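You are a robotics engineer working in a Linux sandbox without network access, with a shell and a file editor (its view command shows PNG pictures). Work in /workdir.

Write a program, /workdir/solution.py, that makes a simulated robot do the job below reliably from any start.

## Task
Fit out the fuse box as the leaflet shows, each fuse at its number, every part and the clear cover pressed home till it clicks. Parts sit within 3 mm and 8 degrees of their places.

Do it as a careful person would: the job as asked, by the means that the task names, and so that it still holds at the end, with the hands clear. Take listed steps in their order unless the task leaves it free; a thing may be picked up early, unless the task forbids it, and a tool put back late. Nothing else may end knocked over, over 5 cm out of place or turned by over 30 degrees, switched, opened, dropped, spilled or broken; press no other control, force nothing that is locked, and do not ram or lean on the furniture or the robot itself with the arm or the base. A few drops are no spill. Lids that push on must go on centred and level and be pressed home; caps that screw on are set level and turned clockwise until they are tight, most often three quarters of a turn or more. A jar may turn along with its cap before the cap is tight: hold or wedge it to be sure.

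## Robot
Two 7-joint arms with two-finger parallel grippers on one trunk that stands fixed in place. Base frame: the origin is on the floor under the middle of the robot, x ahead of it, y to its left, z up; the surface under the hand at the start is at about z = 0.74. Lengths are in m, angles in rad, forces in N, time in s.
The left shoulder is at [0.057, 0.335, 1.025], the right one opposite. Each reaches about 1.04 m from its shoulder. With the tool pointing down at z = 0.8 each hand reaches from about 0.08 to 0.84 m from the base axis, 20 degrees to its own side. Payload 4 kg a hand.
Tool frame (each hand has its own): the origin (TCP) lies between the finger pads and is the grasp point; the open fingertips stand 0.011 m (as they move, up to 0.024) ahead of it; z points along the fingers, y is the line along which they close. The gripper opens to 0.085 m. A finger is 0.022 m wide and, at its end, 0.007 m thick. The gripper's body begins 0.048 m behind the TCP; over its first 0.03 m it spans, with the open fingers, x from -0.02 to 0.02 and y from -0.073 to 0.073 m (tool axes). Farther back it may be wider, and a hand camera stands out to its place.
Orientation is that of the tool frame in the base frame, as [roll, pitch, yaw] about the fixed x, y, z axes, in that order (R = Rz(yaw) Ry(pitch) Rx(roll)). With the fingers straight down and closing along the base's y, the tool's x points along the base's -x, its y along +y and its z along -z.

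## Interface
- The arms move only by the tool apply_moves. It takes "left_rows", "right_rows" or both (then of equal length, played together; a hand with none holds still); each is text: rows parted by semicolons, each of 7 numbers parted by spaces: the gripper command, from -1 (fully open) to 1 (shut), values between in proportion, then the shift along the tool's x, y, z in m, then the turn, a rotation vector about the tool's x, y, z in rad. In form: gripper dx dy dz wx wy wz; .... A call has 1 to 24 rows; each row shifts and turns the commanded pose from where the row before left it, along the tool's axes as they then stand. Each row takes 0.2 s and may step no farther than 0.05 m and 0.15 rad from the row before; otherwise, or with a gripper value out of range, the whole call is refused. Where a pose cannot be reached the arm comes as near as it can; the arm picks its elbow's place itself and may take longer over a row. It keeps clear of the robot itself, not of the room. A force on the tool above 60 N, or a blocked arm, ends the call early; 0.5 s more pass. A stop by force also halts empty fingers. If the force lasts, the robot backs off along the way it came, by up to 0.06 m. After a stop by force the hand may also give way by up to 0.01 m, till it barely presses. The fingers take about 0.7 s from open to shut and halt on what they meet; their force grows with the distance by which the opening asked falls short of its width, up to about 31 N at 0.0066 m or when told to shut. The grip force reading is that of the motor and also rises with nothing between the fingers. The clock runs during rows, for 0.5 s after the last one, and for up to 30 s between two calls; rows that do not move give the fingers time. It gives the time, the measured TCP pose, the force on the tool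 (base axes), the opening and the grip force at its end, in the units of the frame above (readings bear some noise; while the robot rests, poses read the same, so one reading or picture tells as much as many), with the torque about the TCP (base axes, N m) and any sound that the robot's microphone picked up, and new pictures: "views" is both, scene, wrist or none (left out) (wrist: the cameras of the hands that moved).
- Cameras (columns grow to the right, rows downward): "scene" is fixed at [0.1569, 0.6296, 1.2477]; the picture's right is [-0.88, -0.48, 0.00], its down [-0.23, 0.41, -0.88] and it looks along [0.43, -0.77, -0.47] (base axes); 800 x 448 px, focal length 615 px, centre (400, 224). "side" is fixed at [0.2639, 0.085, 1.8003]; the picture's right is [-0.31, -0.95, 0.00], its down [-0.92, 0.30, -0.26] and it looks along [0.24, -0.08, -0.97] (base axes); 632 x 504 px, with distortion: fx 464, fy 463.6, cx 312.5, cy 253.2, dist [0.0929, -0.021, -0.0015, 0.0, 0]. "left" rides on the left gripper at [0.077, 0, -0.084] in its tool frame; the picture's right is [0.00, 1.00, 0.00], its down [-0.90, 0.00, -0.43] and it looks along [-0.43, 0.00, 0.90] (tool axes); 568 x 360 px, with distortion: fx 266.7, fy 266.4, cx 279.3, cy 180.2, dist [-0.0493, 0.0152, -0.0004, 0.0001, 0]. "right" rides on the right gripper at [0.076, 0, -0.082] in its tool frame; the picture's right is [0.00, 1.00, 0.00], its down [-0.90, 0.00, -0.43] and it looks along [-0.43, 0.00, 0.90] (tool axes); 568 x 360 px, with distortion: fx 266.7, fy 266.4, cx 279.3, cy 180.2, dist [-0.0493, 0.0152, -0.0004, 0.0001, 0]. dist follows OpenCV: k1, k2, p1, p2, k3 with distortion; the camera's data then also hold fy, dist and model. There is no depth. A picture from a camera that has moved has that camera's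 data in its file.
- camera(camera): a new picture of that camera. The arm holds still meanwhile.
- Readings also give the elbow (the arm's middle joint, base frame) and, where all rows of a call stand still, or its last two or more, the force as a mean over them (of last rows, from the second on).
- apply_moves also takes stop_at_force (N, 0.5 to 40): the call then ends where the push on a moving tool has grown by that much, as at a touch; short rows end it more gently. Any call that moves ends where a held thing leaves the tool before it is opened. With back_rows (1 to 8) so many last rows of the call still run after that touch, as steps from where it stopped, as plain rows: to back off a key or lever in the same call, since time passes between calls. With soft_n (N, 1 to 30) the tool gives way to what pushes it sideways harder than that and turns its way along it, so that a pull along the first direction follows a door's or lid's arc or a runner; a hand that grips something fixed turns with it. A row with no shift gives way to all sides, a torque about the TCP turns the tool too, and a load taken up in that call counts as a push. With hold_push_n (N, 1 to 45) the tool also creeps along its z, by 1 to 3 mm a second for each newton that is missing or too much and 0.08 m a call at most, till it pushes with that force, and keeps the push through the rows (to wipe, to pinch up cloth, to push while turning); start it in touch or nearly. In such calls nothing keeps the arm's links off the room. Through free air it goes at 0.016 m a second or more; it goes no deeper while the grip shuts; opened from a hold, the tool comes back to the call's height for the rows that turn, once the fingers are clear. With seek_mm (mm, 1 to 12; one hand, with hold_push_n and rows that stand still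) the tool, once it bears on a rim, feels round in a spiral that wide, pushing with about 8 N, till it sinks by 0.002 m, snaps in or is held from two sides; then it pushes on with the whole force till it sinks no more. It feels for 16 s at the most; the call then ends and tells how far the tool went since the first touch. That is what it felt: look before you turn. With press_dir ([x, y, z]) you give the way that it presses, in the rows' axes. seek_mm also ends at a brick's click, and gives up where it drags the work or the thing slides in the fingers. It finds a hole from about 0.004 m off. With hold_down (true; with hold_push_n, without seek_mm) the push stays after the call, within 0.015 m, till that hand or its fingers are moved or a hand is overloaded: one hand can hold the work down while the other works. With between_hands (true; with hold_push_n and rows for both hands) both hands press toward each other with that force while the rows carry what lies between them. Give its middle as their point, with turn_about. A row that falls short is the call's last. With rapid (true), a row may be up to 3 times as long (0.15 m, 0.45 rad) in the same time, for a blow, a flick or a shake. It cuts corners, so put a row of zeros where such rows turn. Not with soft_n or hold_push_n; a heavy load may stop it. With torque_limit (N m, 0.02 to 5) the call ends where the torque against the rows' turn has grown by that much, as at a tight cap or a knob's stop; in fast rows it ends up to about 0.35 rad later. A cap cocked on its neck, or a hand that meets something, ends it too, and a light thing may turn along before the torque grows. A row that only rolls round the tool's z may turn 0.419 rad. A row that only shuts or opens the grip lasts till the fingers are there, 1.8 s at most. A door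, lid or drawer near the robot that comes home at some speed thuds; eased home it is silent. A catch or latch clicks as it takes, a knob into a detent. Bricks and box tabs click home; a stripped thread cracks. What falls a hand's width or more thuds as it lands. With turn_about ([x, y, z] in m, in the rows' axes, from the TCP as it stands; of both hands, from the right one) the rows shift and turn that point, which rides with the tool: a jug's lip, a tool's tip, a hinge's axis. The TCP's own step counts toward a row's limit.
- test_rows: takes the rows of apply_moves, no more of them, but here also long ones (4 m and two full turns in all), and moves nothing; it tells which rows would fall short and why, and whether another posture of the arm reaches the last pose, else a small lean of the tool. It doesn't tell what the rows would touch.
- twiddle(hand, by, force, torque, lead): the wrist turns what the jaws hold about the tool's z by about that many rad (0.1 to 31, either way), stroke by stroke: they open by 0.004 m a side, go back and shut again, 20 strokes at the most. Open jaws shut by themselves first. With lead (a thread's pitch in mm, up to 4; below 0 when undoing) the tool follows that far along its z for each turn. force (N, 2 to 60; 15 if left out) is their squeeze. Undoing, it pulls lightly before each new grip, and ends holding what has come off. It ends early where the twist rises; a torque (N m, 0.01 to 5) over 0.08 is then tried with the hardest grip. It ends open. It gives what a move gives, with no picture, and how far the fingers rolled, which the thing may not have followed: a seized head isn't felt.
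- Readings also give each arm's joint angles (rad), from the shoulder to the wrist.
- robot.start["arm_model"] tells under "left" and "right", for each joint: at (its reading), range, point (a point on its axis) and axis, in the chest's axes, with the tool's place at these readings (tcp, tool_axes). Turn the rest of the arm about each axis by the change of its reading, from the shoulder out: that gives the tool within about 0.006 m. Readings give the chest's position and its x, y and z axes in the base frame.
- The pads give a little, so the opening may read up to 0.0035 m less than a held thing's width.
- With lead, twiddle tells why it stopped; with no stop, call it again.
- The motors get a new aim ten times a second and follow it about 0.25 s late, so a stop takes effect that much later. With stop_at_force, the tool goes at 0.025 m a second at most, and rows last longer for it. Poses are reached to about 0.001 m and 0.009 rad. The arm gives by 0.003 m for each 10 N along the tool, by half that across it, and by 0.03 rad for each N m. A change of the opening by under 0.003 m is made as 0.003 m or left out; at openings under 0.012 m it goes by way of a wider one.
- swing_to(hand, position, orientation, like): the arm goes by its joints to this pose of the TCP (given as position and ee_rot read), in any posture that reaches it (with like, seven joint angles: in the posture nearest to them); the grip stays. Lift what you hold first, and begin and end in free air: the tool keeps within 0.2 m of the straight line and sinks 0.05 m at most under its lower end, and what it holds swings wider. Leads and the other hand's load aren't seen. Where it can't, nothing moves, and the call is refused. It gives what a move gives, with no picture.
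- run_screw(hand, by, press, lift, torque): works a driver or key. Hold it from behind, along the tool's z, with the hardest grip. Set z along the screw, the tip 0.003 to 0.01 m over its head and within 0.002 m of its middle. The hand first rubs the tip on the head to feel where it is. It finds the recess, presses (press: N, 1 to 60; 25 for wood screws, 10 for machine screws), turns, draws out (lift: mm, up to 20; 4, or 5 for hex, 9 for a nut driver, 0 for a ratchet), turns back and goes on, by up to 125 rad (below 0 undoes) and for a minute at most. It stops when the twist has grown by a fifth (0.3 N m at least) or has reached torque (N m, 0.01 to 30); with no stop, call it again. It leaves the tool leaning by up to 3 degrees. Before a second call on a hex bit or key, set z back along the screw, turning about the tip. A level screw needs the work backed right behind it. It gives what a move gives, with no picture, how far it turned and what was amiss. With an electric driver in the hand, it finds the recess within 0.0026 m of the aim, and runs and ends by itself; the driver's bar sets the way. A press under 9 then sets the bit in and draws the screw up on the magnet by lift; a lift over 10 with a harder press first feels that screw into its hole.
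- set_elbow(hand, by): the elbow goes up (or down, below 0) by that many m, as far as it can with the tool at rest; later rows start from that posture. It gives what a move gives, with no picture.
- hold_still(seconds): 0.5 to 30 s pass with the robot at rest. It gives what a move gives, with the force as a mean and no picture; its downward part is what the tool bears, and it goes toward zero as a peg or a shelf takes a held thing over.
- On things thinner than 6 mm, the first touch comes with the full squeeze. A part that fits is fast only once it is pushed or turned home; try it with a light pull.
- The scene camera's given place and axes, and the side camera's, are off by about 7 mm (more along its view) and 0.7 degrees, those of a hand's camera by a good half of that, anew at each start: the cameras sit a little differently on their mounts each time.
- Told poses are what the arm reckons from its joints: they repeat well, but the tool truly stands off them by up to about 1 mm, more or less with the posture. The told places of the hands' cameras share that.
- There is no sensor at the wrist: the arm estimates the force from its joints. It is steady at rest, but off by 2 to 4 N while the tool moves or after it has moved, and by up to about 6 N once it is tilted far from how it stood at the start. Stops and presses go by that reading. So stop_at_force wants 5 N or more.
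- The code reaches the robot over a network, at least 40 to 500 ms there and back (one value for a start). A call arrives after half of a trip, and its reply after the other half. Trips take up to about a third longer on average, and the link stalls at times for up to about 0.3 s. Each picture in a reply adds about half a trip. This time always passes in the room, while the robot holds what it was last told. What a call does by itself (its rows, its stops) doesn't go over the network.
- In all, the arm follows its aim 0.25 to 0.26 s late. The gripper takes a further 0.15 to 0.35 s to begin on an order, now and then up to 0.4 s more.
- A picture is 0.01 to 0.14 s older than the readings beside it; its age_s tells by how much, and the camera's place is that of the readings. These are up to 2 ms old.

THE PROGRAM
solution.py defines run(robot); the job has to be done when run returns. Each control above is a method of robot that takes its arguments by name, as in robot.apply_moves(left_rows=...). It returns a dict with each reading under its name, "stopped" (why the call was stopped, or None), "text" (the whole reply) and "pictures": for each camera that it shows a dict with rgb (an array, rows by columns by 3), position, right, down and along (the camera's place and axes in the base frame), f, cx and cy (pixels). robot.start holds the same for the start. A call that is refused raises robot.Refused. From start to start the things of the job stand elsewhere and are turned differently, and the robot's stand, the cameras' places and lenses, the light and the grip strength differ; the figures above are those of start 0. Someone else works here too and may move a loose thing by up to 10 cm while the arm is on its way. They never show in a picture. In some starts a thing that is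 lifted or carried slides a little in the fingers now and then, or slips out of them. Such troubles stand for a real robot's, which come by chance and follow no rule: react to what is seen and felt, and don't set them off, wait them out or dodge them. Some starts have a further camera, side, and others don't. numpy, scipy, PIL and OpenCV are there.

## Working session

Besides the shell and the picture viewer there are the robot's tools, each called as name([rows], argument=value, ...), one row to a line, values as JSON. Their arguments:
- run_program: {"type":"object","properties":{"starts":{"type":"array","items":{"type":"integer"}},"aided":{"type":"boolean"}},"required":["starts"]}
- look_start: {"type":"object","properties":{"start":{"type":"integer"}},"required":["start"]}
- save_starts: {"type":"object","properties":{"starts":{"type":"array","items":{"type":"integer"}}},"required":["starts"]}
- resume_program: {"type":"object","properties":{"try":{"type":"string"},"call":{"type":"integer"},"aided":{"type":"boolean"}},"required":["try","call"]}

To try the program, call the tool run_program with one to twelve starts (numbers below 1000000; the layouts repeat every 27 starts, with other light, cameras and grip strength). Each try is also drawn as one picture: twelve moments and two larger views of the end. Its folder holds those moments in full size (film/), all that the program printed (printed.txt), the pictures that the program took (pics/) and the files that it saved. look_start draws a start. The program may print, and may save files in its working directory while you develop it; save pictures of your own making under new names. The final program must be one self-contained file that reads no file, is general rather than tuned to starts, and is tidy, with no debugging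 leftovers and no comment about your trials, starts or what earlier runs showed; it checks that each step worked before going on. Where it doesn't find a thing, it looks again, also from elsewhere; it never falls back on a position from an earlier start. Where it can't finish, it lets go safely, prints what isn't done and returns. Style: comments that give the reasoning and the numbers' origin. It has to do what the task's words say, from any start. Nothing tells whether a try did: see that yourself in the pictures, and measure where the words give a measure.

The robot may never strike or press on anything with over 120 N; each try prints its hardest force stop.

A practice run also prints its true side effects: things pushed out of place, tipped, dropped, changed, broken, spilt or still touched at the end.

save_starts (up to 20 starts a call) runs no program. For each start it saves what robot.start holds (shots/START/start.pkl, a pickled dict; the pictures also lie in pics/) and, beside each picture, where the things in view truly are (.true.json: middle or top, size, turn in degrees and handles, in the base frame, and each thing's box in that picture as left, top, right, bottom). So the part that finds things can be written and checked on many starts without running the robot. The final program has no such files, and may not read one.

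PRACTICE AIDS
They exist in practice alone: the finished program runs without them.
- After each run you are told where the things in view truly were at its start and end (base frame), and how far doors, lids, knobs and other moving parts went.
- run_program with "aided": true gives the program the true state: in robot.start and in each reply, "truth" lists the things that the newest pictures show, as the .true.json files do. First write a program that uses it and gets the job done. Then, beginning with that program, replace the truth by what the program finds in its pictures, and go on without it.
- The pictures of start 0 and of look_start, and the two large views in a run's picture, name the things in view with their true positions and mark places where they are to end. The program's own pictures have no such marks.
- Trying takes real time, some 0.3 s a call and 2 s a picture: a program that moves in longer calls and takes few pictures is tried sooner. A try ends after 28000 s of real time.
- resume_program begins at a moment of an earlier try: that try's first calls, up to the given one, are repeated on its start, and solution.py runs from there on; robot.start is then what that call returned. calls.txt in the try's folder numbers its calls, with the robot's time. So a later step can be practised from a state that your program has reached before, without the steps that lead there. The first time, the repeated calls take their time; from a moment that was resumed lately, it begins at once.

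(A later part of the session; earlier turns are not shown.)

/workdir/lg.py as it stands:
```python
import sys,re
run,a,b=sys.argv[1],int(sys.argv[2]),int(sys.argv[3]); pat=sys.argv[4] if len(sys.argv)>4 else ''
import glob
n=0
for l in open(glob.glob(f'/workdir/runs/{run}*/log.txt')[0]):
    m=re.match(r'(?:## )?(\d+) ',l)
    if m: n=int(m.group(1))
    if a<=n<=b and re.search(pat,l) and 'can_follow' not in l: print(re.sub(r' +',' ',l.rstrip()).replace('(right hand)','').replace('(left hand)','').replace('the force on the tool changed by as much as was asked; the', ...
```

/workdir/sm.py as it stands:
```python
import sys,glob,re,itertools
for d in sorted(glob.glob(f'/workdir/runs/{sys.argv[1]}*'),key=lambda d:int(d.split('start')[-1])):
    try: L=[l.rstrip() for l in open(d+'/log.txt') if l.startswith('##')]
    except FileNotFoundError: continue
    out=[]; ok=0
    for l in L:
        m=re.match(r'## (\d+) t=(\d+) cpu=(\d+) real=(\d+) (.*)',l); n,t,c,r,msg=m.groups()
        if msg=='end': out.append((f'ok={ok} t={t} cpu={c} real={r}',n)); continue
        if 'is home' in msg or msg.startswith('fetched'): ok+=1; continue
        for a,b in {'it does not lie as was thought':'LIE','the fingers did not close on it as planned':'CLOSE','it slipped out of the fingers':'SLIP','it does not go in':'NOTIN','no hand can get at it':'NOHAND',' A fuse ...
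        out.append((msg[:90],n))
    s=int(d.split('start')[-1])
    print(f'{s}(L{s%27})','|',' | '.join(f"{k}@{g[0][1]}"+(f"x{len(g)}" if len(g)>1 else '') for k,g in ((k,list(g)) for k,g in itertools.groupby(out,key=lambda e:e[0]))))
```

run_program(starts=[55,56,58,60,61,62,63,64,68,74,77,80])

```text
start 55: the program ran to its end; ended at 1596 s after 862 calls; force stops 0; side effects: none; picture: runs/034_start55/film.png
truly, at the start (base frame, m): green thirty amp fuse middle [0.694, 0.281, 0.743], turned 175.0 degrees; blue fifteen amp fuse middle [0.47, 0.099, 0.743], turned -76.0 degrees; red ten amp fuse middle [0.585, 0.132, 0.743], turned -179.0 degrees; orange five amp fuse middle [0.423, 0.266, 0.743], turned -60.0 degrees; yellow twenty amp fuse middle [0.428, 0.053, 0.743], turned -16.0 degrees; red ten amp fuse middle [0.476, 0.189, 0.743], turned 38.0 degrees; purple three amp fuse middle [0.628, 0.21, 0.757], turned -90.0 degrees; blue fifteen amp fuse middle [0.582, 0.294, 0.743], turned -8.0 degrees; black relay middle [0.447, -0.496, 0.747], turned 81.0 degrees; white relay middle [0.601, -0.526, 0.747], turned 10.0 degrees; white relay middle [0.792, -0.404, 0.747], turned -55.0 degrees; black relay middle [0.844, -0.351, 0.747], turned -62.0 degrees; round flasher middle [0.747, -0.173, 0.754], turned -132.0 degrees; brown diode middle [0.464, -0.161, 0.745], turned -118.0 degrees; blue igniter middle [0.727, -0.092, 0.752], turned 78.0 degrees; clear fuse cover middle [0.706, 0.153, 0.753], turned -48.0 degrees
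truly, at the end (base frame, m): green thirty amp fuse middle [0.547, 0.038, 0.775], turned -90.0 degrees; blue fifteen amp fuse middle [0.548, 0.022, 0.775], turned -90.0 degrees; red ten amp fuse middle [0.546, 0.006, 0.775], turned -90.0 degrees; orange five amp fuse middle [0.547, -0.01, 0.775], turned -90.0 degrees; yellow twenty amp fuse middle [0.548, -0.026, 0.775], turned -90.0 degrees; red ten amp fuse middle [0.547, -0.042, 0.775], turned -90.0 degrees; purple three amp fuse middle [0.546, -0.058, 0.775], turned 90.0 degrees; blue fifteen amp fuse middle [0.546, -0.074, 0.775], turned -90.0 degrees; black relay middle [0.615, -0.07, 0.781], turned -90.0 degrees; white relay middle [0.615, -0.034, 0.781], turned -90.0 degrees; white relay middle [0.615, 0.002, 0.781], turned -90.0 degrees; black relay middle [0.615, 0.038, 0.781], turned -90.0 degrees; round flasher middle [0.615, -0.112, 0.786], turned 94.0 degrees; brown diode middle [0.547, -0.116, 0.778], turned -90.0 degrees; blue igniter middle [0.583, -0.164, 0.79], turned -90.0 degrees; clear fuse cover middle [0.547, -0.018, 0.778], turned -90.0 degrees

start 56: the program ran to its end; ended at 1810 s after 931 calls; force stops 0; side effects: none; picture: runs/034_start56/film.png
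truly, at the start (base frame, m): green thirty amp fuse middle [0.678, 0.3, 0.757], turned -90.0 degrees; blue fifteen amp fuse middle [0.63, 0.266, 0.743], turned 148.0 degrees; red ten amp fuse middle [0.74, 0.142, 0.743], turned 103.0 degrees; orange five amp fuse middle [0.366, 0.303, 0.743], turned 1.0 degrees; yellow twenty amp fuse middle [0.386, 0.17, 0.743], turned -116.0 degrees; red ten amp fuse middle [0.734, 0.197, 0.743], turned 35.0 degrees; purple three amp fuse middle [0.678, 0.26, 0.757], turned -90.0 degrees; blue fifteen amp fuse middle [0.699, 0.376, 0.745], turned 7.0 degrees; black relay middle [0.741, 0.025, 0.747], turned -113.0 degrees; white relay middle [0.808, -0.253, 0.747], turned -35.0 degrees; white relay middle [0.494, -0.401, 0.747], turned 156.0 degrees; black relay middle [0.482, -0.2, 0.747], turned 160.0 degrees; round flasher middle [0.718, -0.534, 0.754], turned -58.0 degrees; brown diode middle [0.761, -0.201, 0.745], turned -95.0 degrees; blue igniter middle [0.457, -0.133, 0.752], turned 78.0 degrees; clear fuse cover middle [0.761, 0.302, 0.753], turned -87.0 degrees
truly, at the end (base frame, m): green thirty amp fuse middle [0.597, 0.088, 0.775], turned 90.0 degrees; blue fifteen amp fuse middle [0.597, 0.072, 0.775], turned -90.0 degrees; red ten amp fuse middle [0.597, 0.056, 0.775], turned -90.0 degrees; orange five amp fuse middle [0.597, 0.04, 0.775], turned -90.0 degrees; yellow twenty amp fuse middle [0.597, 0.024, 0.775], turned -90.0 degrees; red ten amp fuse middle [0.597, 0.008, 0.775], turned -90.0 degrees; purple three amp fuse middle [0.597, -0.008, 0.775], turned 90.0 degrees; blue fifteen amp fuse middle [0.597, -0.024, 0.775], turned -90.0 degrees; black relay middle [0.665, 0.088, 0.781], turned -90.0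 degrees; white relay middle [0.665, 0.052, 0.781], turned -90.0 degrees; white relay middle [0.665, 0.016, 0.781], turned -90.0 degrees; black relay middle [0.665, -0.02, 0.781], turned -90.0 degrees; round flasher middle [0.665, -0.062, 0.786], turned -86.0 degrees; brown diode middle [0.597, -0.066, 0.778], turned -90.0 degrees; blue igniter middle [0.633, -0.114, 0.79], turned -91.0 degrees; clear fuse cover middle [0.597, 0.032, 0.778], turned -90.0 degrees

start 58: the program ran to its end; ended at 2169 s after 1508 calls; force stops 0; side effects: none; picture: runs/034_start58/film.png
truly, at the start (base frame, m): green thirty amp fuse middle [0.59, 0.302, 0.743], turned 35.0 degrees; blue fifteen amp fuse middle [0.407, 0.237, 0.743], turned 26.0 degrees; red ten amp fuse middle [0.472, 0.105, 0.743], turned 107.0 degrees; orange five amp fuse middle [0.472, 0.284, 0.743], turned -117.0 degrees; yellow twenty amp fuse middle [0.474, 0.207, 0.743], turned 18.0 degrees; red ten amp fuse middle [0.528, 0.3, 0.757], turned -90.0 degrees; purple three amp fuse middle [0.595, 0.196, 0.743], turned -88.0 degrees; blue fifteen amp fuse middle [0.697, 0.327, 0.743], turned 94.0 degrees; black relay middle [0.735, -0.143, 0.747], turned -173.0 degrees; white relay middle [0.743, -0.004, 0.747], turned -55.0 degrees; white relay middle [0.663, -0.437, 0.748], turned 0.0 degrees; black relay middle [0.699, -0.09, 0.747], turned 168.0 degrees; round flasher middle [0.774, -0.289, 0.754], turned 11.0 degrees; brown diode middle [0.343, -0.377, 0.745], turned -16.0 degrees; blue igniter middle [0.43, -0.154, 0.752], turned -8.0 degrees; clear fuse cover middle [0.737, 0.182, 0.753], turned -95.0 degrees
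truly, at the end (base frame, m): green thirty amp fuse middle [0.546, 0.088, 0.775], turned -90.0 degrees; blue fifteen amp fuse middle [0.547, -0.024, 0.775], turned -90.0 degrees; red ten amp fuse middle [0.547, 0.056, 0.775], turned -90.0 degrees; orange five amp fuse middle [0.547, 0.04, 0.775], turned -90.0 degrees; yellow twenty amp fuse middle [0.547, 0.027, 0.775], turned -90.0 degrees; red ten amp fuse middle [0.547, 0.008, 0.775], turned -90.0 degrees; purple three amp fuse middle [0.547, -0.008, 0.775], turned -90.0 degrees; blue fifteen amp fuse middle [0.547, 0.072, 0.775], turned -90.0 degrees; black relay middle [0.615, 0.088, 0.781], turned -90.0 degrees; white relay middle [0.615, 0.052, 0.781], turned -90.0 degrees; white relay middle [0.615, 0.016, 0.781], turned -90.0 degrees; black relay middle [0.615, -0.02, 0.781], turned -90.0 degrees; round flasher middle [0.615, -0.062, 0.786], turned -88.0 degrees; brown diode middle [0.548, -0.066, 0.778], turned -90.0 degrees; blue igniter middle [0.583, -0.114, 0.79], turned -90.0 degrees; clear fuse cover middle [0.737, 0.182, 0.753], turned -95.0 degrees

start 60: the program ran to its end; ended at 1960 s after 1166 calls; force stops 0; side effects: none; picture: runs/034_start60/film.png
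truly, at the start (base frame, m): green thirty amp fuse middle [0.482, 0.267, 0.743], turned 92.0 degrees; blue fifteen amp fuse middle [0.441, 0.127, 0.743], turned 177.0 degrees; red ten amp fuse middle [0.7, 0.107, 0.743], turned -41.0 degrees; orange five amp fuse middle [0.395, 0.278, 0.743], turned 150.0 degrees; yellow twenty amp fuse middle [0.48, 0.118, 0.743], turned -1.0 degrees; red ten amp fuse middle [0.539, 0.298, 0.759], turned -23.0 degrees; purple three amp fuse middle [0.576, 0.235, 0.743], turned -144.0 degrees; blue fifteen amp fuse middle [0.488, 0.336, 0.743], turned -46.0 degrees; black relay middle [0.747, -0.152, 0.747], turned 15.0 degrees; white relay middle [0.503, -0.549, 0.747], turned 153.0 degrees; white relay middle [0.675, -0.2, 0.747], turned -103.0 degrees; black relay middle [0.454, -0.279, 0.747], turned 4.0 degrees; round flasher middle [0.793, -0.311, 0.754], turned -58.0 degrees; brown diode middle [0.722, -0.035, 0.745], turned -147.0 degrees; blue igniter middle [0.381, -0.348, 0.752], turned 42.0 degrees; clear fuse cover middle [0.761, 0.235, 0.753], turned 157.0 degrees
truly, at the end (base frame, m): green thirty amp fuse middle [0.547, 0.038, 0.775], turned -90.0 degrees; blue fifteen amp fuse middle [0.547, 0.022, 0.775], turned -90.0 degrees; red ten amp fuse middle [0.547, 0.006, 0.775], turned -90.0 degrees; orange five amp fuse middle [0.547, -0.01, 0.775], turned -90.0 degrees; yellow twenty amp fuse middle [0.546, -0.026, 0.775], turned -90.0 degrees; red ten amp fuse middle [0.547, -0.042, 0.775], turned 90.0 degrees; purple three amp fuse middle [0.547, -0.058, 0.775], turned -90.0 degrees; black relay middle [0.615, 0.038, 0.781], turned -90.0 degrees; white relay middle [0.615, -0.034, 0.781], turned -90.0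 degrees; white relay middle [0.615, 0.002, 0.781], turned -90.0 degrees; black relay middle [0.615, -0.07, 0.781], turned -90.0 degrees; round flasher middle [0.615, -0.112, 0.786], turned -86.0 degrees; brown diode middle [0.547, -0.116, 0.778], turned -90.0 degrees; blue igniter middle [0.583, -0.164, 0.79], turned -90.0 degrees; clear fuse cover middle [0.547, -0.018, 0.778], turned 90.0 degrees

start 61: the program ran to its end; ended at 1964 s after 1123 calls; force stops 0; side effects: none; picture: runs/034_start61/film.png
truly, at the start (base frame, m): green thirty amp fuse middle [0.583, 0.326, 0.743], turned -86.0 degrees; blue fifteen amp fuse middle [0.314, 0.279, 0.743], turned -109.0 degrees; red ten amp fuse middle [0.473, 0.159, 0.743], turned -137.0 degrees; orange five amp fuse middle [0.377, 0.452, 0.743], turned 24.0 degrees; yellow twenty amp fuse middle [0.414, 0.285, 0.743], turned -48.0 degrees; red ten amp fuse middle [0.43, 0.244, 0.743], turned 175.0 degrees; purple three amp fuse middle [0.628, 0.31, 0.757], turned -90.0 degrees; blue fifteen amp fuse middle [0.591, 0.384, 0.743], turned -154.0 degrees; black relay middle [0.703, -0.34, 0.747], turned 180.0 degrees; white relay middle [0.471, -0.358, 0.747], turned -157.0 degrees; white relay middle [0.661, -0.434, 0.747], turned -101.0 degrees; black relay middle [0.417, -0.048, 0.747], turned 171.0 degrees; round flasher middle [0.791, -0.188, 0.754], turned -135.0 degrees; brown diode middle [0.483, -0.009, 0.745], turned 73.0 degrees; blue igniter middle [0.57, -0.337, 0.756], turned -26.0 degrees; clear fuse cover middle [0.702, 0.346, 0.753], turned 73.0 degrees
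truly, at the end (base frame, m): blue fifteen amp fuse middle [0.546, 0.026, 0.775], turned -90.0 degrees; red ten amp fuse middle [0.547, 0.106, 0.775], turned -90.0 degrees; orange five amp fuse middle [0.547, 0.09, 0.775], turned -90.0 degrees; yellow twenty amp fuse middle [0.547, 0.074, 0.775], turned -90.0 degrees; red ten amp fuse middle [0.547, 0.058, 0.775], turned -90.0 degrees; purple three amp fuse middle [0.547, 0.042, 0.775], turned 90.0 degrees; blue fifteen amp fuse middle [0.547, 0.122, 0.775], turned -90.0 degrees; white relay middle [0.615, 0.102, 0.781], turned -90.0 degrees; white relay middle [0.615, 0.066, 0.781], turned -90.0 degrees; black relay middle [0.615, 0.138, 0.781], turned -90.0 degrees; round flasher middle [0.615, -0.012, 0.786], turned -89.0 degrees; brown diode middle [0.548, -0.016, 0.778], turned -90.0 degrees; blue igniter middle [0.583, -0.064, 0.79], turned -90.0 degrees; clear fuse cover middle [0.547, 0.082, 0.778], turned -90.0 degrees

start 62: the program ran to its end; ended at 2110 s after 1380 calls; force stops 0; side effects: none; picture: runs/034_start62/film.png
truly, at the start (base frame, m): green thirty amp fuse middle [0.658, 0.173, 0.743], turned 0.0 degrees; blue fifteen amp fuse middle [0.66, 0.046, 0.743], turned 75.0 degrees; red ten amp fuse middle [0.726, -0.048, 0.743], turned -48.0 degrees; orange five amp fuse middle [0.588, 0.257, 0.743], turned 86.0 degrees; yellow twenty amp fuse middle [0.483, 0.062, 0.743], turned 57.0 degrees; red ten amp fuse middle [0.356, 0.054, 0.743], turned 47.0 degrees; purple three amp fuse middle [0.696, -0.004, 0.743], turned -141.0 degrees; blue fifteen amp fuse middle [0.655, 0.258, 0.743], turned 35.0 degrees; black relay middle [0.694, -0.407, 0.747], turned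 -60.0 degrees; white relay middle [0.721, -0.238, 0.747], turned 169.0 degrees; white relay middle [0.587, -0.613, 0.747], turned -99.0 degrees; black relay middle [0.563, -0.47, 0.747], turned 118.0 degrees; round flasher middle [0.396, -0.237, 0.754], turned 166.0 degrees; brown diode middle [0.735, -0.314, 0.745], turned -116.0 degrees; blue igniter middle [0.53, -0.342, 0.752], turned 46.0 degrees; clear fuse cover middle [0.74, 0.13, 0.753], turned -72.0 degrees
truly, at the end (base frame, m): green thirty amp fuse middle [0.547, -0.062, 0.775], turned -90.0 degrees; blue fifteen amp fuse middle [0.547, -0.078, 0.775], turned -90.0 degrees; red ten amp fuse middle [0.547, -0.142, 0.775], turned 90.0 degrees; orange five amp fuse middle [0.547, -0.11, 0.775], turned -90.0 degrees; yellow twenty amp fuse middle [0.546, -0.126, 0.775], turned -90.0 degrees; red ten amp fuse middle [0.547, -0.094, 0.775], turned -90.0 degrees; purple three amp fuse middle [0.547, -0.158, 0.775], turned -90.0 degrees; blue fifteen amp fuse middle [0.547, -0.174, 0.775], turned 90.0 degrees; black relay middle [0.615, -0.062, 0.781], turned -90.0 degrees; white relay middle [0.615, -0.098, 0.781], turned -90.0 degrees; white relay middle [0.615, -0.134, 0.781], turned -90.0 degrees; black relay middle [0.615, -0.17, 0.781], turned -90.0 degrees; round flasher middle [0.615, -0.212, 0.786], turned 88.0 degrees; brown diode middle [0.548, -0.216, 0.778], turned -90.0 degrees; blue igniter middle [0.583, -0.264, 0.79], turned -90.0 degrees; clear fuse cover middle [0.547, -0.118, 0.778], turned -90.0 degrees

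start 63: the program ran to its end; ended at 1574 s after 1030 calls; force stops 0; side effects: none; picture: runs/034_start63/film.png
truly, at the start (base frame, m): green thirty amp fuse middle [0.628, 0.3, 0.757], turned -90.0 degrees; blue fifteen amp fuse middle [0.415, 0.158, 0.743], turned -143.0 degrees; red ten amp fuse middle [0.7, 0.095, 0.743], turned -154.0 degrees; orange five amp fuse middle [0.381, 0.346, 0.743], turned 87.0 degrees; yellow twenty amp fuse middle [0.406, 0.221, 0.743], turned 6.0 degrees; red ten amp fuse middle [0.386, 0.284, 0.743], turned 87.0 degrees; purple three amp fuse middle [0.706, 0.198, 0.743], turned -179.0 degrees; blue fifteen amp fuse middle [0.589, 0.297, 0.743], turned -118.0 degrees; black relay middle [0.67, -0.156, 0.752], turned -5.0 degrees; white relay middle [0.444, -0.173, 0.747], turned 179.0 degrees; white relay middle [0.725, -0.287, 0.747], turned 38.0 degrees; black relay middle [0.423, 0.027, 0.747], turned -41.0 degrees; round flasher middle [0.755, -0.416, 0.754], turned 48.0 degrees; brown diode middle [0.421, -0.126, 0.745], turned 24.0 degrees; blue igniter middle [0.338, -0.28, 0.752], turned 46.0 degrees; clear fuse cover middle [0.757, 0.268, 0.753], turned 166.0 degrees
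truly, at the end (base frame, m): green thirty amp fuse middle [0.547, 0.088, 0.775], turned -90.0 degrees; blue fifteen amp fuse middle [0.547, 0.072, 0.775], turned -90.0 degrees; red ten amp fuse middle [0.547, 0.056, 0.775], turned -90.0 degrees; orange five amp fuse middle [0.547, 0.04, 0.775], turned -90.0 degrees; yellow twenty amp fuse middle [0.547, 0.024, 0.775], turned -90.0 degrees; red ten amp fuse middle [0.546, 0.008, 0.775], turned -90.0 degrees; purple three amp fuse middle [0.547, -0.008, 0.775], turned 90.0 degrees; blue fifteen amp fuse middle [0.547, -0.024, 0.775], turned -90.0 degrees; black relay middle [0.615, -0.02, 0.781], turned -90.0 degrees; white relay middle [0.615, 0.052, 0.781], turned -90.0 degrees; white relay middle [0.615, 0.016, 0.781], turned -90.0 degrees; black relay middle [0.615, 0.088, 0.781], turned -90.0 degrees; round flasher middle [0.615, -0.062, 0.786], turned -87.0 degrees; brown diode middle [0.547, -0.066, 0.778], turned 90.0 degrees; blue igniter middle [0.583, -0.114, 0.79], turned -90.0 degrees; clear fuse cover middle [0.547, 0.032, 0.778], turned 90.0 degrees

start 64: the program ran to its end; ended at 2072 s after 1233 calls; force stops 0; side effects: none; picture: runs/034_start64/film.png
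truly, at the start (base frame, m): green thirty amp fuse middle [0.678, 0.2, 0.757], turned -90.0 degrees; blue fifteen amp fuse middle [0.51, 0.137, 0.743], turned 152.0 degrees; red ten amp fuse middle [0.674, 0.08, 0.747], turned -120.0 degrees; orange five amp fuse middle [0.437, 0.185, 0.743], turned 63.0 degrees; yellow twenty amp fuse middle [0.636, 0.07, 0.743], turned 107.0 degrees; red ten amp fuse middle [0.578, 0.2, 0.757], turned -90.0 degrees; purple three amp fuse middle [0.678, 0.16, 0.757], turned -90.0 degrees; blue fifteen amp fuse middle [0.736, 0.252, 0.743], turned -47.0 degrees; black relay middle [0.51, -0.506, 0.747], turned -24.0 degrees; white relay middle [0.565, -0.561, 0.747], turned 126.0 degrees; white relay middle [0.756, -0.161, 0.747], turned 20.0 degrees; black relay middle [0.78, -0.25, 0.747], turned -37.0 degrees; round flasher middle [0.722, -0.408, 0.754], turned 110.0 degrees; brown diode middle [0.691, -0.306, 0.745], turned 78.0 degrees; blue igniter middle [0.509, -0.162, 0.752], turned 21.0 degrees; clear fuse cover middle [0.836, 0.162, 0.753], turned -17.0 degrees
truly, at the end (base frame, m): green thirty amp fuse middle [0.598, -0.012, 0.775], turned 90.0 degrees; blue fifteen amp fuse middle [0.598, -0.124, 0.775], turned 90.0 degrees; red ten amp fuse middle [0.598, -0.092, 0.775], turned -90.0 degrees; orange five amp fuse middle [0.597, -0.06, 0.775], turned -90.0 degrees; yellow twenty amp fuse middle [0.598, -0.076, 0.775], turned -90.0 degrees; red ten amp fuse middle [0.597, -0.044, 0.775], turned 90.0 degrees; purple three amp fuse middle [0.598, -0.108, 0.775], turned -90.0 degrees; blue fifteen amp fuse middle [0.597, -0.028, 0.775], turned -90.0 degrees; black relay middle [0.665, -0.012, 0.781], turned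 -90.0 degrees; white relay middle [0.665, -0.084, 0.781], turned -90.0 degrees; white relay middle [0.665, -0.048, 0.781], turned -90.0 degrees; black relay middle [0.665, -0.12, 0.781], turned -90.0 degrees; round flasher middle [0.665, -0.162, 0.786], turned -89.0 degrees; brown diode middle [0.597, -0.166, 0.778], turned -90.0 degrees; blue igniter middle [0.633, -0.214, 0.79], turned -90.0 degrees; clear fuse cover middle [0.597, -0.068, 0.778], turned -90.0 degrees

start 68: the program ran to its end; ended at 1962 s after 1220 calls; force stops 0; side effects: none; picture: runs/034_start68/film.png
truly, at the start (base frame, m): green thirty amp fuse middle [0.678, 0.3, 0.757], turned -90.0 degrees; blue fifteen amp fuse middle [0.423, 0.127, 0.743], turned 33.0 degrees; red ten amp fuse middle [0.667, 0.181, 0.747], turned -95.0 degrees; orange five amp fuse middle [0.719, 0.331, 0.743], turned -20.0 degrees; yellow twenty amp fuse middle [0.474, 0.14, 0.743], turned -172.0 degrees; red ten amp fuse middle [0.578, 0.3, 0.757], turned -90.0 degrees; purple three amp fuse middle [0.528, 0.257, 0.743], turned 34.0 degrees; blue fifteen amp fuse middle [0.63, 0.301, 0.743], turned -136.0 degrees; black relay middle [0.428, -0.029, 0.747], turned -161.0 degrees; white relay middle [0.744, -0.229, 0.747], turned 130.0 degrees; white relay middle [0.509, -0.514, 0.747], turned -157.0 degrees; black relay middle [0.581, -0.218, 0.752], turned 87.0 degrees; round flasher middle [0.519, 0.018, 0.754], turned -124.0 degrees; brown diode middle [0.757, -0.009, 0.745], turned -86.0 degrees; blue igniter middle [0.496, -0.364, 0.752], turned 177.0 degrees; clear fuse cover middle [0.778, 0.233, 0.753], turned -60.0 degrees
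truly, at the end (base frame, m): green thirty amp fuse middle [0.597, 0.088, 0.775], turned -90.0 degrees; blue fifteen amp fuse middle [0.597, 0.072, 0.775], turned -90.0 degrees; red ten amp fuse middle [0.597, 0.008, 0.775], turned 90.0 degrees; orange five amp fuse middle [0.597, 0.04, 0.775], turned 90.0 degrees; yellow twenty amp fuse middle [0.597, 0.024, 0.775], turned -90.0 degrees; red ten amp fuse middle [0.597, 0.056, 0.775], turned 90.0 degrees; purple three amp fuse middle [0.597, -0.008, 0.775], turned -90.0 degrees; blue fifteen amp fuse middle [0.597, -0.024, 0.775], turned -90.0 degrees; black relay middle [0.665, 0.088, 0.782], turned -90.0 degrees; white relay middle [0.665, 0.052, 0.782], turned -90.0 degrees; white relay middle [0.665, 0.016, 0.781], turned -90.0 degrees; round flasher middle [0.665, -0.062, 0.786], turned -92.0 degrees; brown diode middle [0.598, -0.066, 0.778], turned 90.0 degrees; blue igniter middle [0.633, -0.114, 0.79], turned -90.0 degrees; clear fuse cover middle [0.597, 0.032, 0.778], turned -90.0 degrees
/workdir/core.py:31: RuntimeWarning: invalid value encountered in matmul
  return np.asarray(points) @ pose[:3, :3].T + pose[:3, 3]

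start 74: the program ran to its end; ended at 2159 s after 1196 calls; force stops 0; side effects: none; picture: runs/034_start74/film.png
truly, at the start (base frame, m): green thirty amp fuse middle [0.678, 0.3, 0.757], turned -90.0 degrees; blue fifteen amp fuse middle [0.467, 0.28, 0.743], turned 64.0 degrees; red ten amp fuse middle [0.749, 0.166, 0.743], turned 23.0 degrees; orange five amp fuse middle [0.524, 0.298, 0.743], turned -75.0 degrees; yellow twenty amp fuse middle [0.441, 0.175, 0.743], turned -55.0 degrees; red ten amp fuse middle [0.415, 0.305, 0.743], turned 10.0 degrees; purple three amp fuse middle [0.631, 0.344, 0.743], turned 171.0 degrees; blue fifteen amp fuse middle [0.592, 0.451, 0.743], turned 113.0 degrees; black relay middle [0.753, -0.109, 0.747], turned 109.0 degrees; white relay middle [0.742, -0.385, 0.747], turned 114.0 degrees; white relay middle [0.602, -0.21, 0.747], turned -48.0 degrees; black relay middle [0.455, -0.454, 0.747], turned 162.0 degrees; round flasher middle [0.705, -0.221, 0.757], turned -32.0 degrees; brown diode middle [0.432, -0.099, 0.745], turned -113.0 degrees; blue igniter middle [0.474, -0.248, 0.752], turned -83.0 degrees; clear fuse cover middle [0.767, 0.291, 0.753], turned 94.0 degrees
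truly, at the end (base frame, m): green thirty amp fuse middle [0.597, 0.088, 0.775], turned -90.0 degrees; blue fifteen amp fuse middle [0.597, 0.072, 0.775], turned -90.0 degrees; red ten amp fuse middle [0.597, 0.056, 0.775], turned -90.0 degrees; orange five amp fuse middle [0.597, 0.04, 0.775], turned -90.0 degrees; yellow twenty amp fuse middle [0.597, 0.024, 0.775], turned -90.0 degrees; red ten amp fuse middle [0.597, 0.008, 0.775], turned -90.0 degrees; purple three amp fuse middle [0.597, -0.008, 0.775], turned -90.0 degrees; black relay middle [0.665, 0.088, 0.782], turned -90.0 degrees; white relay middle [0.665, 0.016, 0.782], turned -90.0 degrees; white relay middle [0.665, 0.052, 0.782], turned -90.0 degrees; black relay middle [0.665, -0.02, 0.781], turned -90.0 degrees; round flasher middle [0.665, -0.062, 0.786], turned -89.0 degrees; brown diode middle [0.598, -0.066, 0.778], turned -90.0 degrees; blue igniter middle [0.633, -0.114, 0.79], turned -91.0 degrees; clear fuse cover middle [0.597, 0.032, 0.778], turned 90.0 degrees

start 77: the program ran to its end; ended at 1987 s after 1344 calls; force stops 0; side effects: none; picture: runs/034_start77/film.png
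truly, at the start (base frame, m): green thirty amp fuse middle [0.705, 0.207, 0.743], turned 85.0 degrees; blue fifteen amp fuse middle [0.404, 0.095, 0.743], turned -130.0 degrees; red ten amp fuse middle [0.719, 0.056, 0.743], turned -54.0 degrees; orange five amp fuse middle [0.616, 0.406, 0.743], turned -144.0 degrees; yellow twenty amp fuse middle [0.543, 0.187, 0.759], turned -26.0 degrees; red ten amp fuse middle [0.485, 0.241, 0.743], turned 14.0 degrees; purple three amp fuse middle [0.744, 0.175, 0.743], turned 97.0 degrees; blue fifteen amp fuse middle [0.606, 0.355, 0.743], turned -108.0 degrees; black relay middle [0.446, -0.123, 0.747], turned -66.0 degrees; white relay middle [0.763, -0.393, 0.747], turned 94.0 degrees; white relay middle [0.732, -0.192, 0.747], turned 83.0 degrees; black relay middle [0.372, -0.24, 0.747], turned -87.0 degrees; round flasher middle [0.58, -0.508, 0.754], turned -157.0 degrees; brown diode middle [0.668, -0.218, 0.752], turned 64.0 degrees; blue igniter middle [0.712, -0.299, 0.752], turned 75.0 degrees; clear fuse cover middle [0.693, 0.12, 0.753], turned -172.0 degrees
truly, at the end (base frame, m): green thirty amp fuse middle [0.546, 0.038, 0.775], turned 90.0 degrees; blue fifteen amp fuse middle [0.546, 0.022, 0.775], turned -90.0 degrees; red ten amp fuse middle [0.719, 0.056, 0.743], turned -54.0 degrees; orange five amp fuse middle [0.547, -0.01, 0.775], turned -90.0 degrees; yellow twenty amp fuse middle [0.547, -0.026, 0.775], turned 90.0 degrees; red ten amp fuse middle [0.485, 0.241, 0.743], turned 14.0 degrees; purple three amp fuse middle [0.547, -0.058, 0.775], turned -90.0 degrees; blue fifteen amp fuse middle [0.546, -0.074, 0.775], turned 90.0 degrees; black relay middle [0.615, 0.038, 0.781], turned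 -90.0 degrees; white relay middle [0.615, -0.034, 0.781], turned -90.0 degrees; white relay middle [0.615, 0.002, 0.781], turned -90.0 degrees; black relay middle [0.615, -0.07, 0.781], turned -90.0 degrees; round flasher middle [0.615, -0.112, 0.786], turned -88.0 degrees; brown diode middle [0.547, -0.116, 0.778], turned -90.0 degrees; blue igniter middle [0.583, -0.164, 0.79], turned -90.0 degrees; clear fuse cover middle [0.693, 0.12, 0.753], turned -172.0 degrees

start 80: the program ran to its end; ended at 1904 s after 1157 calls; force stops 0; side effects: none; picture: runs/034_start80/film.png
truly, at the start (base frame, m): green thirty amp fuse middle [0.628, 0.4, 0.757], turned -90.0 degrees; blue fifteen amp fuse middle [0.583, 0.288, 0.743], turned 82.0 degrees; red ten amp fuse middle [0.685, 0.331, 0.743], turned 4.0 degrees; orange five amp fuse middle [0.333, 0.336, 0.743], turned 178.0 degrees; yellow twenty amp fuse middle [0.396, 0.245, 0.743], turned 5.0 degrees; red ten amp fuse middle [0.461, 0.425, 0.743], turned 104.0 degrees; purple three amp fuse middle [0.669, 0.399, 0.743], turned 171.0 degrees; blue fifteen amp fuse middle [0.605, 0.474, 0.745], turned -180.0 degrees; black relay middle [0.593, -0.332, 0.747], turned 85.0 degrees; white relay middle [0.442, 0.181, 0.747], turned 122.0 degrees; white relay middle [0.637, -0.118, 0.752], turned 87.0 degrees; black relay middle [0.446, -0.218, 0.747], turned -129.0 degrees; round flasher middle [0.655, -0.39, 0.754], turned -83.0 degrees; brown diode middle [0.683, 0.076, 0.745], turned 37.0 degrees; blue igniter middle [0.546, -0.092, 0.752], turned 106.0 degrees; clear fuse cover middle [0.809, 0.336, 0.753], turned -19.0 degrees
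truly, at the end (base frame, m): green thirty amp fuse middle [0.547, 0.188, 0.775], turned -90.0 degrees; blue fifteen amp fuse middle [0.547, 0.172, 0.775], turned -90.0 degrees; red ten amp fuse middle [0.547, 0.108, 0.775], turned 90.0 degrees; orange five amp fuse middle [0.547, 0.14, 0.775], turned -90.0 degrees; yellow twenty amp fuse middle [0.548, 0.124, 0.775], turned -90.0 degrees; red ten amp fuse middle [0.547, 0.156, 0.775], turned 90.0 degrees; purple three amp fuse middle [0.548, 0.092, 0.775], turned 90.0 degrees; blue fifteen amp fuse middle [0.547, 0.076, 0.775], turned -90.0 degrees; black relay middle [0.615, 0.08, 0.781], turned -90.0 degrees; white relay middle [0.615, 0.152, 0.782], turned -90.0 degrees; white relay middle [0.615, 0.116, 0.782], turned -90.0 degrees; black relay middle [0.615, 0.188, 0.782], turned -90.0 degrees; round flasher middle [0.615, 0.038, 0.786], turned -86.0 degrees; brown diode middle [0.548, 0.034, 0.778], turned -90.0 degrees; blue igniter middle [0.583, -0.014, 0.79], turned -90.0 degrees; clear fuse cover middle [0.547, 0.132, 0.778], turned -90.0 degrees
/workdir/core.py:31: RuntimeWarning: invalid value encountered in matmul
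  return np.asarray(points) @ pose[:3, :3].T + pose[:3, 3]
```

```bash
cd /workdir && python sm.py 034
```

```text
55(L1) | white relay: LIE@208 | igniter: LIE@372 | ALL@859 | ok=16 t=1596 cpu=100 real=2295@862
56(L2) | white relay: LIE@213 | igniter: LIE@355 | diode: NOTIN@450 | ALL@929 | ok=16 t=1809 cpu=99 real=2401@931
58(L4) | black relay: CLOSE@113 | black relay: SLIP@134 | white relay: LIE@273 | black relay: the right row 2 (right hand): the arm was blocked (upper arm on something out@351x10 | igniter: LIE@451 | igniter: SLIP@471 | igniter: the right row 1 (right hand): the held thing left the tool; the commanded pose is@472 | igniter: LIE@502 | blue 15: SLIP@674 | yellow 20: it did not click home@894 | red 10: SLIP@1125 | Not fitted: yellow 20, cover.@1505 | ok=14 t=2169 cpu=178 real=3206@1508
60(L6) | white relay: CLOSE@161 | white relay: the right row 1 (right hand): the held thing left the tool; the commanded pos@178 | white relay: CLOSE@198 | white relay: LIE@251x2 | igniter: LIE@468 | red 10: LIE@875 | red 10: SLIP@904x4 | ALL@1164 | ok=16 t=1960 cpu=160 real=2739@1166
61(L7) | white relay: LIE@166x2 | diode: NOTIN@444x4 | ALL@1121 | ok=16 t=1964 cpu=112 real=2743@1123
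62(L8) | white relay: LIE@156x2 | flasher: LIE@348 | igniter: LIE@450 | diode: NOTIN@547 | diode: SLIP@565x2 | diode: NOTIN@642 | diode: SLIP@687 | diode: CLOSE@719x2 | red 10: SLIP@921 | red 10: LIE@930 | orange 5: SLIP@1045 | blue 15: SLIP@1303 | ALL@1377 | ok=16 t=2110 cpu=149 real=2988@1380
63(L9) | white relay: SLIP@161 | white relay: LIE@192x2 | flasher: SLIP@363 | igniter: LIE@451 | diode: NOTIN@544 | diode: SLIP@546 | purple 3: SLIP@866 | blue 15: the right row 3 (right hand): the arm was blocked; the commanded pose is now the @947 | ALL@1028 | ok=16 t=1574 cpu=127 real=2368@1030
64(L10) | black relay: SLIP@107 | white relay: LIE@238 | black relay: LIE@279 | igniter: LIE@396 | igniter: SLIP@417 | igniter: LIE@442 | diode: NOTIN@544x3 | blue 15: SLIP@770 | red 10: CLOSE@839 | red 10: SLIP@885 | purple 3: SLIP@1093 | ALL@1230 | ok=16 t=2072 cpu=136 real=2887@1233
68(L14) | white relay: LIE@170x2 | igniter: LIE@422 | diode: CLOSE@465 | diode: NOTIN@544 | diode: SLIP@546 | diode: NOTIN@623x2 | red 10: CLOSE@831 | red 10: SLIP@873 | orange 5: SLIP@948 | ALL@1218 | ok=16 t=1962 cpu=126 real=2724@1220
74(L20) | white relay: LIE@213 | black relay: LIE@252 | igniter: LIE@389 | diode: NOTIN@482x6 | ALL@1194 | ok=16 t=2159 cpu=118 real=3004@1196
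77(L23) | white relay: LIE@164x2 | black relay: SLIP@268 | igniter: LIE@397 | green 30: SLIP@532 | blue 15: the right row 2 (right hand): the arm was blocked; the commanded pose is now the @602 | red 10: NOHAND@647x10 | yellow 20: SLIP@821 | red 10: NOHAND@890x10 | blue 15: SLIP@1066 | red 10: NOHAND@1125x20 | Not fitted: red 10, red 10, cover.@1344 | ok=13 t=1987 cpu=170 real=2909@1344
80(L26) | white relay: LIE@174x2 | igniter: LIE@427 | blue 15: CLOSE@605 | red 10: SLIP@690x2 | yellow 20: SLIP@835 | purple 3: SLIP@960 | blue 15: CLOSE@1034x2 | ALL@1154 | ok=16 t=1904 cpu=144 real=2608@1157
```

```bash
cd /workdir && python lg.py 034_start58 335 372; echo; python lg.py 034_start58 860 935 | cut -c1-160; grep -h "upper arm" runs/034_start58/*.txt | head -3
```

```text
335 553s persist/fetch/take r 1 [396.8 65.7 763.8] w22.8 F [-2. 0. 3.]
336 554s persist/fetch/take/draw_up r 1 14 [396.9 65.1 774.9] w22.8 F [0. 0. 0.]
337 555s persist/fetch/take/draw_up/rise r 2 [397.1 65.2 808.7] w22.5 F [ 1. 0. -1.]
339 560s persist/fetch/lay_down/first_reached r 22 [377.1 62.7 794.1] w22.5 F [ 0. -0. -0.] [ 0.6 0.8 -0.4 1.6 0.4 0.8 -2.8]
340 561s persist/fetch/lay_down r 1 [376.4 62.9 769.5] w22.5 F [-0. -1. 0.]
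341 562s persist/fetch/lay_down/touch_down r 6 6 [377. 62.5 766.3] w22.5 F [-1. -0. 1.] in row 4 : TOUCH
342 564s persist/fetch/lay_down/touch_down r 4 6 [377. 62.7 766.3] w22.5 F [-1. -0. 1.] in row 3 : TOUCH
343 565s persist/fetch/lay_down/touch_down r 4 6 [377.1 62.9 766.3] w22.5 F [-1. -0. 1.] in row 3 : TOUCH
344 566s persist/fetch/lay_down/let_go r 1 [377.1 62.9 766.3] w30.3 F [-1. -0. 0.]
345 567s persist/fetch/lay_down/let_go/rise r 3 [377.1 61.5 821.8] w30.3 F [ 0. -0. -1.]
346 persist/fetch/lay_down look
 new black relay [376.9 62.8 747. ] flat head -0 cant 0 q 0.84 cr 0
348 574s persist/pick/appr r 23 [376.1 -5.8 788.2] w34.5 F [-1. -0. 1.] [-0.7 2. -1.6 2.2 -1.3 -0.8 -3.1]
349 575s persist/pick/approach r 1 [377.3 -5.2 788.4] w34.5 F [-1. -0. 1.]
350 persist/pick/approach look
 track True black relay [377.2 63.6 747. ] flat head 0 cant 0 q 0.84 cr 0 moved [ 0.4 0.9 -0. ] 0.2
 chosen axis 0 off 0 lean 60 tilt -0 open 34 tiplow 740.0 aside -2 at [377.3 42.8 761.2]
351 576s persist/pick r 2 [378.5 18.1 776.5] w34.5 F [-0. -1. 1.] in row 2 : the arm was blocked (upper arm on something outside); the c
## 351 t=576 cpu=99 real=941 black relay: the right arm stopped: stopped in row 2 : the arm was blocked (upper arm on something outside); the commanded pose is now the me
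352 578s persist/rise r 2 [386.2 12.1 784.1] w34.5 F [-1. -1. 0.] in row 2 : the arm was blocked (upper arm on something outside); the c
## 352 t=578 cpu=99 real=943 black relay: the right arm stopped: stopped in row 2 : the arm was blocked (upper arm on something outside); the commanded pose is now the me
353 579s persist/rise r 2 [394.1 5. 791.2] w34.5 F [-1. -1. 0.] in row 2 : the arm was blocked (upper arm on something outside); the c
## 353 t=579 cpu=99 real=944 black relay: the right arm stopped: stopped in row 2 : the arm was blocked (upper arm on something outside); the commanded pose is now the me
354 580s persist/rise r 2 [400.5 -0.2 796.8] w34.5 F [-1. -0. -1.] in row 2 : the arm was blocked (upper arm on something outside); the c
## 354 t=580 cpu=99 real=945 black relay: the right arm stopped: stopped in row 2 : the arm was blocked (upper arm on something outside); the commanded pose is now the me
355 581s persist/rise r 2 [406.8 -6.1 802.6] w34.5 F [-1. -1. 0.] in row 2 : the arm was blocked (upper arm on something outside); the c
## 355 t=581 cpu=99 real=947 black relay: the right arm stopped: stopped in row 2 : the arm was blocked (upper arm on something outside); the commanded pose is now the me
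356 582s persist/rise r 2 [413.3 -12.3 809.8] w34.5 F [-1. -1. 0.] in row 2 : the arm was blocked (upper arm on something outside); the c
## 356 t=582 cpu=99 real=948 black relay: the right arm stopped: stopped in row 2 : the arm was blocked (upper arm on something outside); the commanded pose is now the me
357 583s persist/rise r 2 [420.3 -18.8 817.4] w34.5 F [-1. -2. 0.] in row 2 : the arm was blocked (upper arm on something outside); the c
## 357 t=583 cpu=99 real=949 black relay: the right arm stopped: stopped in row 2 : the arm was blocked (upper arm on something outside); the commanded pose is now the me
358 584s persist/rise r 2 [426. -24. 828.4] w34.5 F [-1. -1. 0.] in row 2 : the arm was blocked (upper arm on something outside); the c
## 358 t=584 cpu=99 real=950 black relay: the right arm stopped: stopped in row 2 : the arm was blocked (upper arm on something outside); the commanded pose is now the me
359 585s persist/rise r 2 [431.1 -29.9 836.1] w34.5 F [-1. -1. 0.] in row 2 : the arm was blocked (upper arm on something outside); the c
## 359 t=585 cpu=99 real=952 black relay: the right arm stopped: stopped in row 2 : the arm was blocked (upper arm on something outside); the commanded pose is now the me
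363 586s persist/locate/inspect/view_from r 10 [433.5 -30.9 837.6] w82.8 F [-2. -0. 0.] in row 2 : the arm was blocked (upper arm on something outside); the c
## 363 t=586 cpu=99 real=955 black relay: the right arm stopped: stopped in row 2 : the arm was blocked (upper arm on something outside); the commanded pose is now the me
365 590s persist/locate/inspect/view_from r 14 [ 761.1 -289.7 832. ] w85.2 F [-0. -0. 0.]
366 persist/locate/inspect/view_from look
369 595s persist/locate/inspect/view_from r 22 [ 745.4 -288.2 825.3] w85.2 F [ 0. 0. -1.]
370 persist/locate/inspect/view_from look
372 598s persist/locate/inspect/view_from r 7 [ 732.2 -242.9 801.3] w85.2 F [-1. -1. -2.]

860 1321s persist/insert/first_reached r 22 [436.8 5.5 834.3] w19.5 F [-1. 0. -0.] foot [-109.8 -8.1 37.3] [ 0.5 0.6 0. 1.9 -1. 0.6 -1.1]
861 persist/insert look
863 1322s persist/insert/first_reached r 3 [546.4 4.6 833. ] w19.5 F [-0. -0. 0.] foot [-0.3 -8.6 36.2] [ 0.4 0.8 0.1 1.6 -0.9 0.8 -1.3]
864 1323s persist/insert r 3 [546.3 5.7 808.4] w19.5 F [-0. -0. 1.] foot [-0.3 -7.5 11.6]
865 1324s persist/insert r 1 [546.2 5.5 808.7] w19.5 F [-1. -0. 1.] foot [-0.6 -7.7 11.8]
866 1326s persist/insert/push r 6 7 [546.5 4.8 804. ] w19.5 F [-2. -2. 7.] foot [-0.3 -8.2 7.2]
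867 1328s persist/insert/push r 6 14 [546.6 4.6 803.7] w19.5 F [-3. -3. 16.] foot [-0. -8.2 7.1]
868 1331s persist/insert/wiggle/push r 13 14 [546.6 4.4 803.1] w19.5 F [-3. -3. 16.] foot [-0.1 -8.4 6.5]
869 1332s persist/insert/rise r 2 [546.6 5.4 812.4] w19.5 F [-1. -0. 0.] foot [-0.1 -7.8 15.5]
870 1332s persist/insert r 1 [547.5 4.3 808. ] w19.5 F [-1. -0. 1.] foot [ 0.7 -8.9 11.2]
871 1333s persist/insert r 1 [546.4 3.7 807.7] w19.5 F [-1. 0. 0.] foot [-0.3 -9.6 10.8]
872 1335s persist/insert/push r 6 7 [546.9 4. 803.5] w19.5 F [-2. -1. 7.] foot [ 0.2 -9.1 6.7]
873 1337s persist/insert/push r 6 14 [547. 3.8 803.2] w19.5 F [-3. -1. 16.] foot [ 0.5 -9. 6.6]
874 1340s persist/insert/wiggle/push r 13 14 [546.9 1.9 801.6] w19.5 F [-4. -4. 16.] foot [ 0.4 -11. 4.9]
875 1343s persist/insert/wiggle/push r 13 19.599999999999998 [547.2 0.3 798. ] w19.5 F [-2. -4. 22.] foot [ 0.8 -12.6 1.3]
876 1345s persist/let_go r 1 [547.3 0.1 798.1] w27.6 F [-1. -1. 1.]
877 1346s persist/let_go/rise r 2 [544.6 3.4 807.9] w27.6 F [-1. -0. -0.]
878 1347s persist/press r 4 [547.2 23. 834.4] w0.0 F [-1. 0. -0.]
879 1348s persist/press r 1 [546.9 25.3 814.1] w0.0 F [-0. 1. 1.]
880 1350s persist/press/push r 6 16 [544.3 22.8 801.3] w0.0 F [-2. -1. 16.]
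881 1351s persist/press/rise r 2 [543.7 22.7 845.1] w0.0 F [-0. -1. -0.]
882 1352s persist/press r 1 [547.4 23.4 833.3] w0.0 F [0. 0. 0.]
883 1352s persist/press r 1 [546.4 24.4 815.5] w0.0 F [ 0. -1. 1.]
884 1354s persist/press/push r 6 30 [543.7 22.6 801.2] w0.0 F [-2. -1. 27.]
885 1355s persist/press/rise r 2 [543.9 22.5 844.3] w0.0 F [0. 1. 1.]
886 1356s persist/press r 1 [546.8 23.8 834.3] w0.0 F [-0. -0. 1.]
887 1357s persist/press r 1 [547.2 24. 814.4] w0.0 F [-1. 0. 1.]
888 1359s persist/press/push r 6 30 [544.1 21.9 801.2] w0.0 F [-3. -3. 28.]
889 1360s persist/press/rise r 2 [543.3 22.2 844.1] w0.0 F [0. 0. 0.]
890 1361s persist/take_back r 4 [547.1 1.9 838.6] w27.9 F [-0. 0. 1.]
891 1364s persist/take_back r 11 7 [548.8 -1.3 796.6] w27.9 F [0. 1. 0.]
892 1365s persist/take_back r 1 [549. -1.9 797.9] w0.0 F [-0. -0. 2.]
893 1367s persist/take_back/let_go r 1 [548.9 -2. 798.3] w7.5 F [ 1. -0. 3.]
894 1368s persist/take_back/let_go/rise r 3 [548.2 -1.4 847.3] w8.1 F [-1. 0. -1.]
## 894 t=1368 cpu=134 real=2175 yellow 20 A fuse: it did not click home
896 1374s persist/locate/survey_view/view_of/view_from r 22 [396.8 -58.9 932.8] w84.9 F [-0. -1. 0.]
897 persist/locate/survey_view/view_of/view_from look
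 gone black relay [191.9 -19.7 750.6] edge head -16 cant 90 q 0.58 cr 0
899 1375s persist/locate/survey_view/view_of/view_from r 1 [361.2 -31.6 932.6] w84.9 F [0. 0. 1.]
900 persist/locate/survey_view/view_of/view_from look
902 1377s persist/locate/survey_view/view_of/view_from r 3 [479.5 -31.1 932.2] w84.9 F [-0. 1. 1.]
903 persist/locate/survey_view/view_of/view_from look
905 1380s persist/locate/survey_view/view_of/view_from r 5 [ 361.4 -232.4 931.8] w84.9 F [-0. -0. -0.]
906 persist/locate/survey_view/view_of/view_from look
908 1382s persist/locate/survey_view/view_of/view_from r 3 [ 478.6 -231.4 933.3] w84.9 F [-1. -1. 0.]
909 persist/locate/survey_view/view_of/view_from look
911 1385s persist/locate/survey_view/view_of/view_from/park r 7 [ 420.4 -499.2 997.9] w84.9 F [0. 0. 0.] [-0.7 0.3 -0.3 1.7 0.1 1.2 1.1]
913 1389s persist/locate/survey_view/view_of/view_from l 12 [577.8 -0.8 935.9] w85.2 F [-0. 0. -1.]
914 persist/locate/survey_view/view_of/view_from look
916 1393s persist/locate/survey_view/view_of/view_from/park l 12 [ 422. 500.2 1002.9] w85.2 F [-3. -1. -1.] [-0.2 0.3 0.3 1.7 -0.1 1.2 -0.2]
918 1397s persist/locate/survey_view/view_of/view_from r 15 [359.8 167. 932. ] w84.9 F [-1. 0. 1.]
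919 persist/locate/survey_view/view_of/view_from look
921 1402s persist/locate/survey_view/view_of/view_from/park r 15 [ 420.1 -498.8 1001.3] w84.9 F [-0. 1. 1.] [-0.7 0.3 -0.3 1.7 0.1 1.2 1.1]
923 1407s persist/locate/survey_view/view_of/view_from l 17 [479.3 229.7 933.6] w85.2 F [-1. 0. -3.]
924 persist/locate/survey_view/view_of/view_from look
926 1411s persist/locate/survey_view/view_of/view_from/park l 17 [ 419.1 499.2 1003. ] w85.2 F [-1. -1. -1.] [-0.2 0.3 0.4 1.7 -0.1 1.2 -0.2]
928 1414s persist/locate/survey_view/view_of/view_from r 8 [ 580.3 -202.4 933.9] w84.9 F [-1. 0. -0.]
929 persist/locate/survey_view/view_of/view_from look
931 1418s persist/locate/survey_view/view_of/view_from/park r 8 [ 421. -499.2 999.2] w84.9 F [-1. -0. -0.] [-0.3 0.3 0.2 1.7 -0. 1.2 1.3]
932 1420s persist/locate/survey_view/view_of/view_from/park r swing_to [ 420.1 -499.5 999.5] w84.9 F [-0. -1. -0.] [-0.7 0.3 -0.3 1.7 0.1 1.2 1.1]
934 1423s persist/locate/survey_view/view_of/view_from l 8 [577.5 197.3 934. ] w85.2 F [-2. -2. -3.]
935 persist/locate/survey_view/view_of/view_from look
351 576s persist/pick r 2 [378.5  18.1 776.5] w34.5 F [-0. -1.  1.]  in row 2 (right hand): the arm was blocked (upper arm on something outside); the c 
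## 351 t=576 cpu=99 real=941 black relay: the right arm stopped: stopped in row 2 (right hand): the arm was blocked (upper arm on something outside); the commanded pose is now the measured one
352 578s persist/rise r 2 [386.2  12.1 784.1] w34.5 F [-1. -1.  0.]  in row 2 (right hand): the arm was blocked (upper arm on something outside); the c 
```

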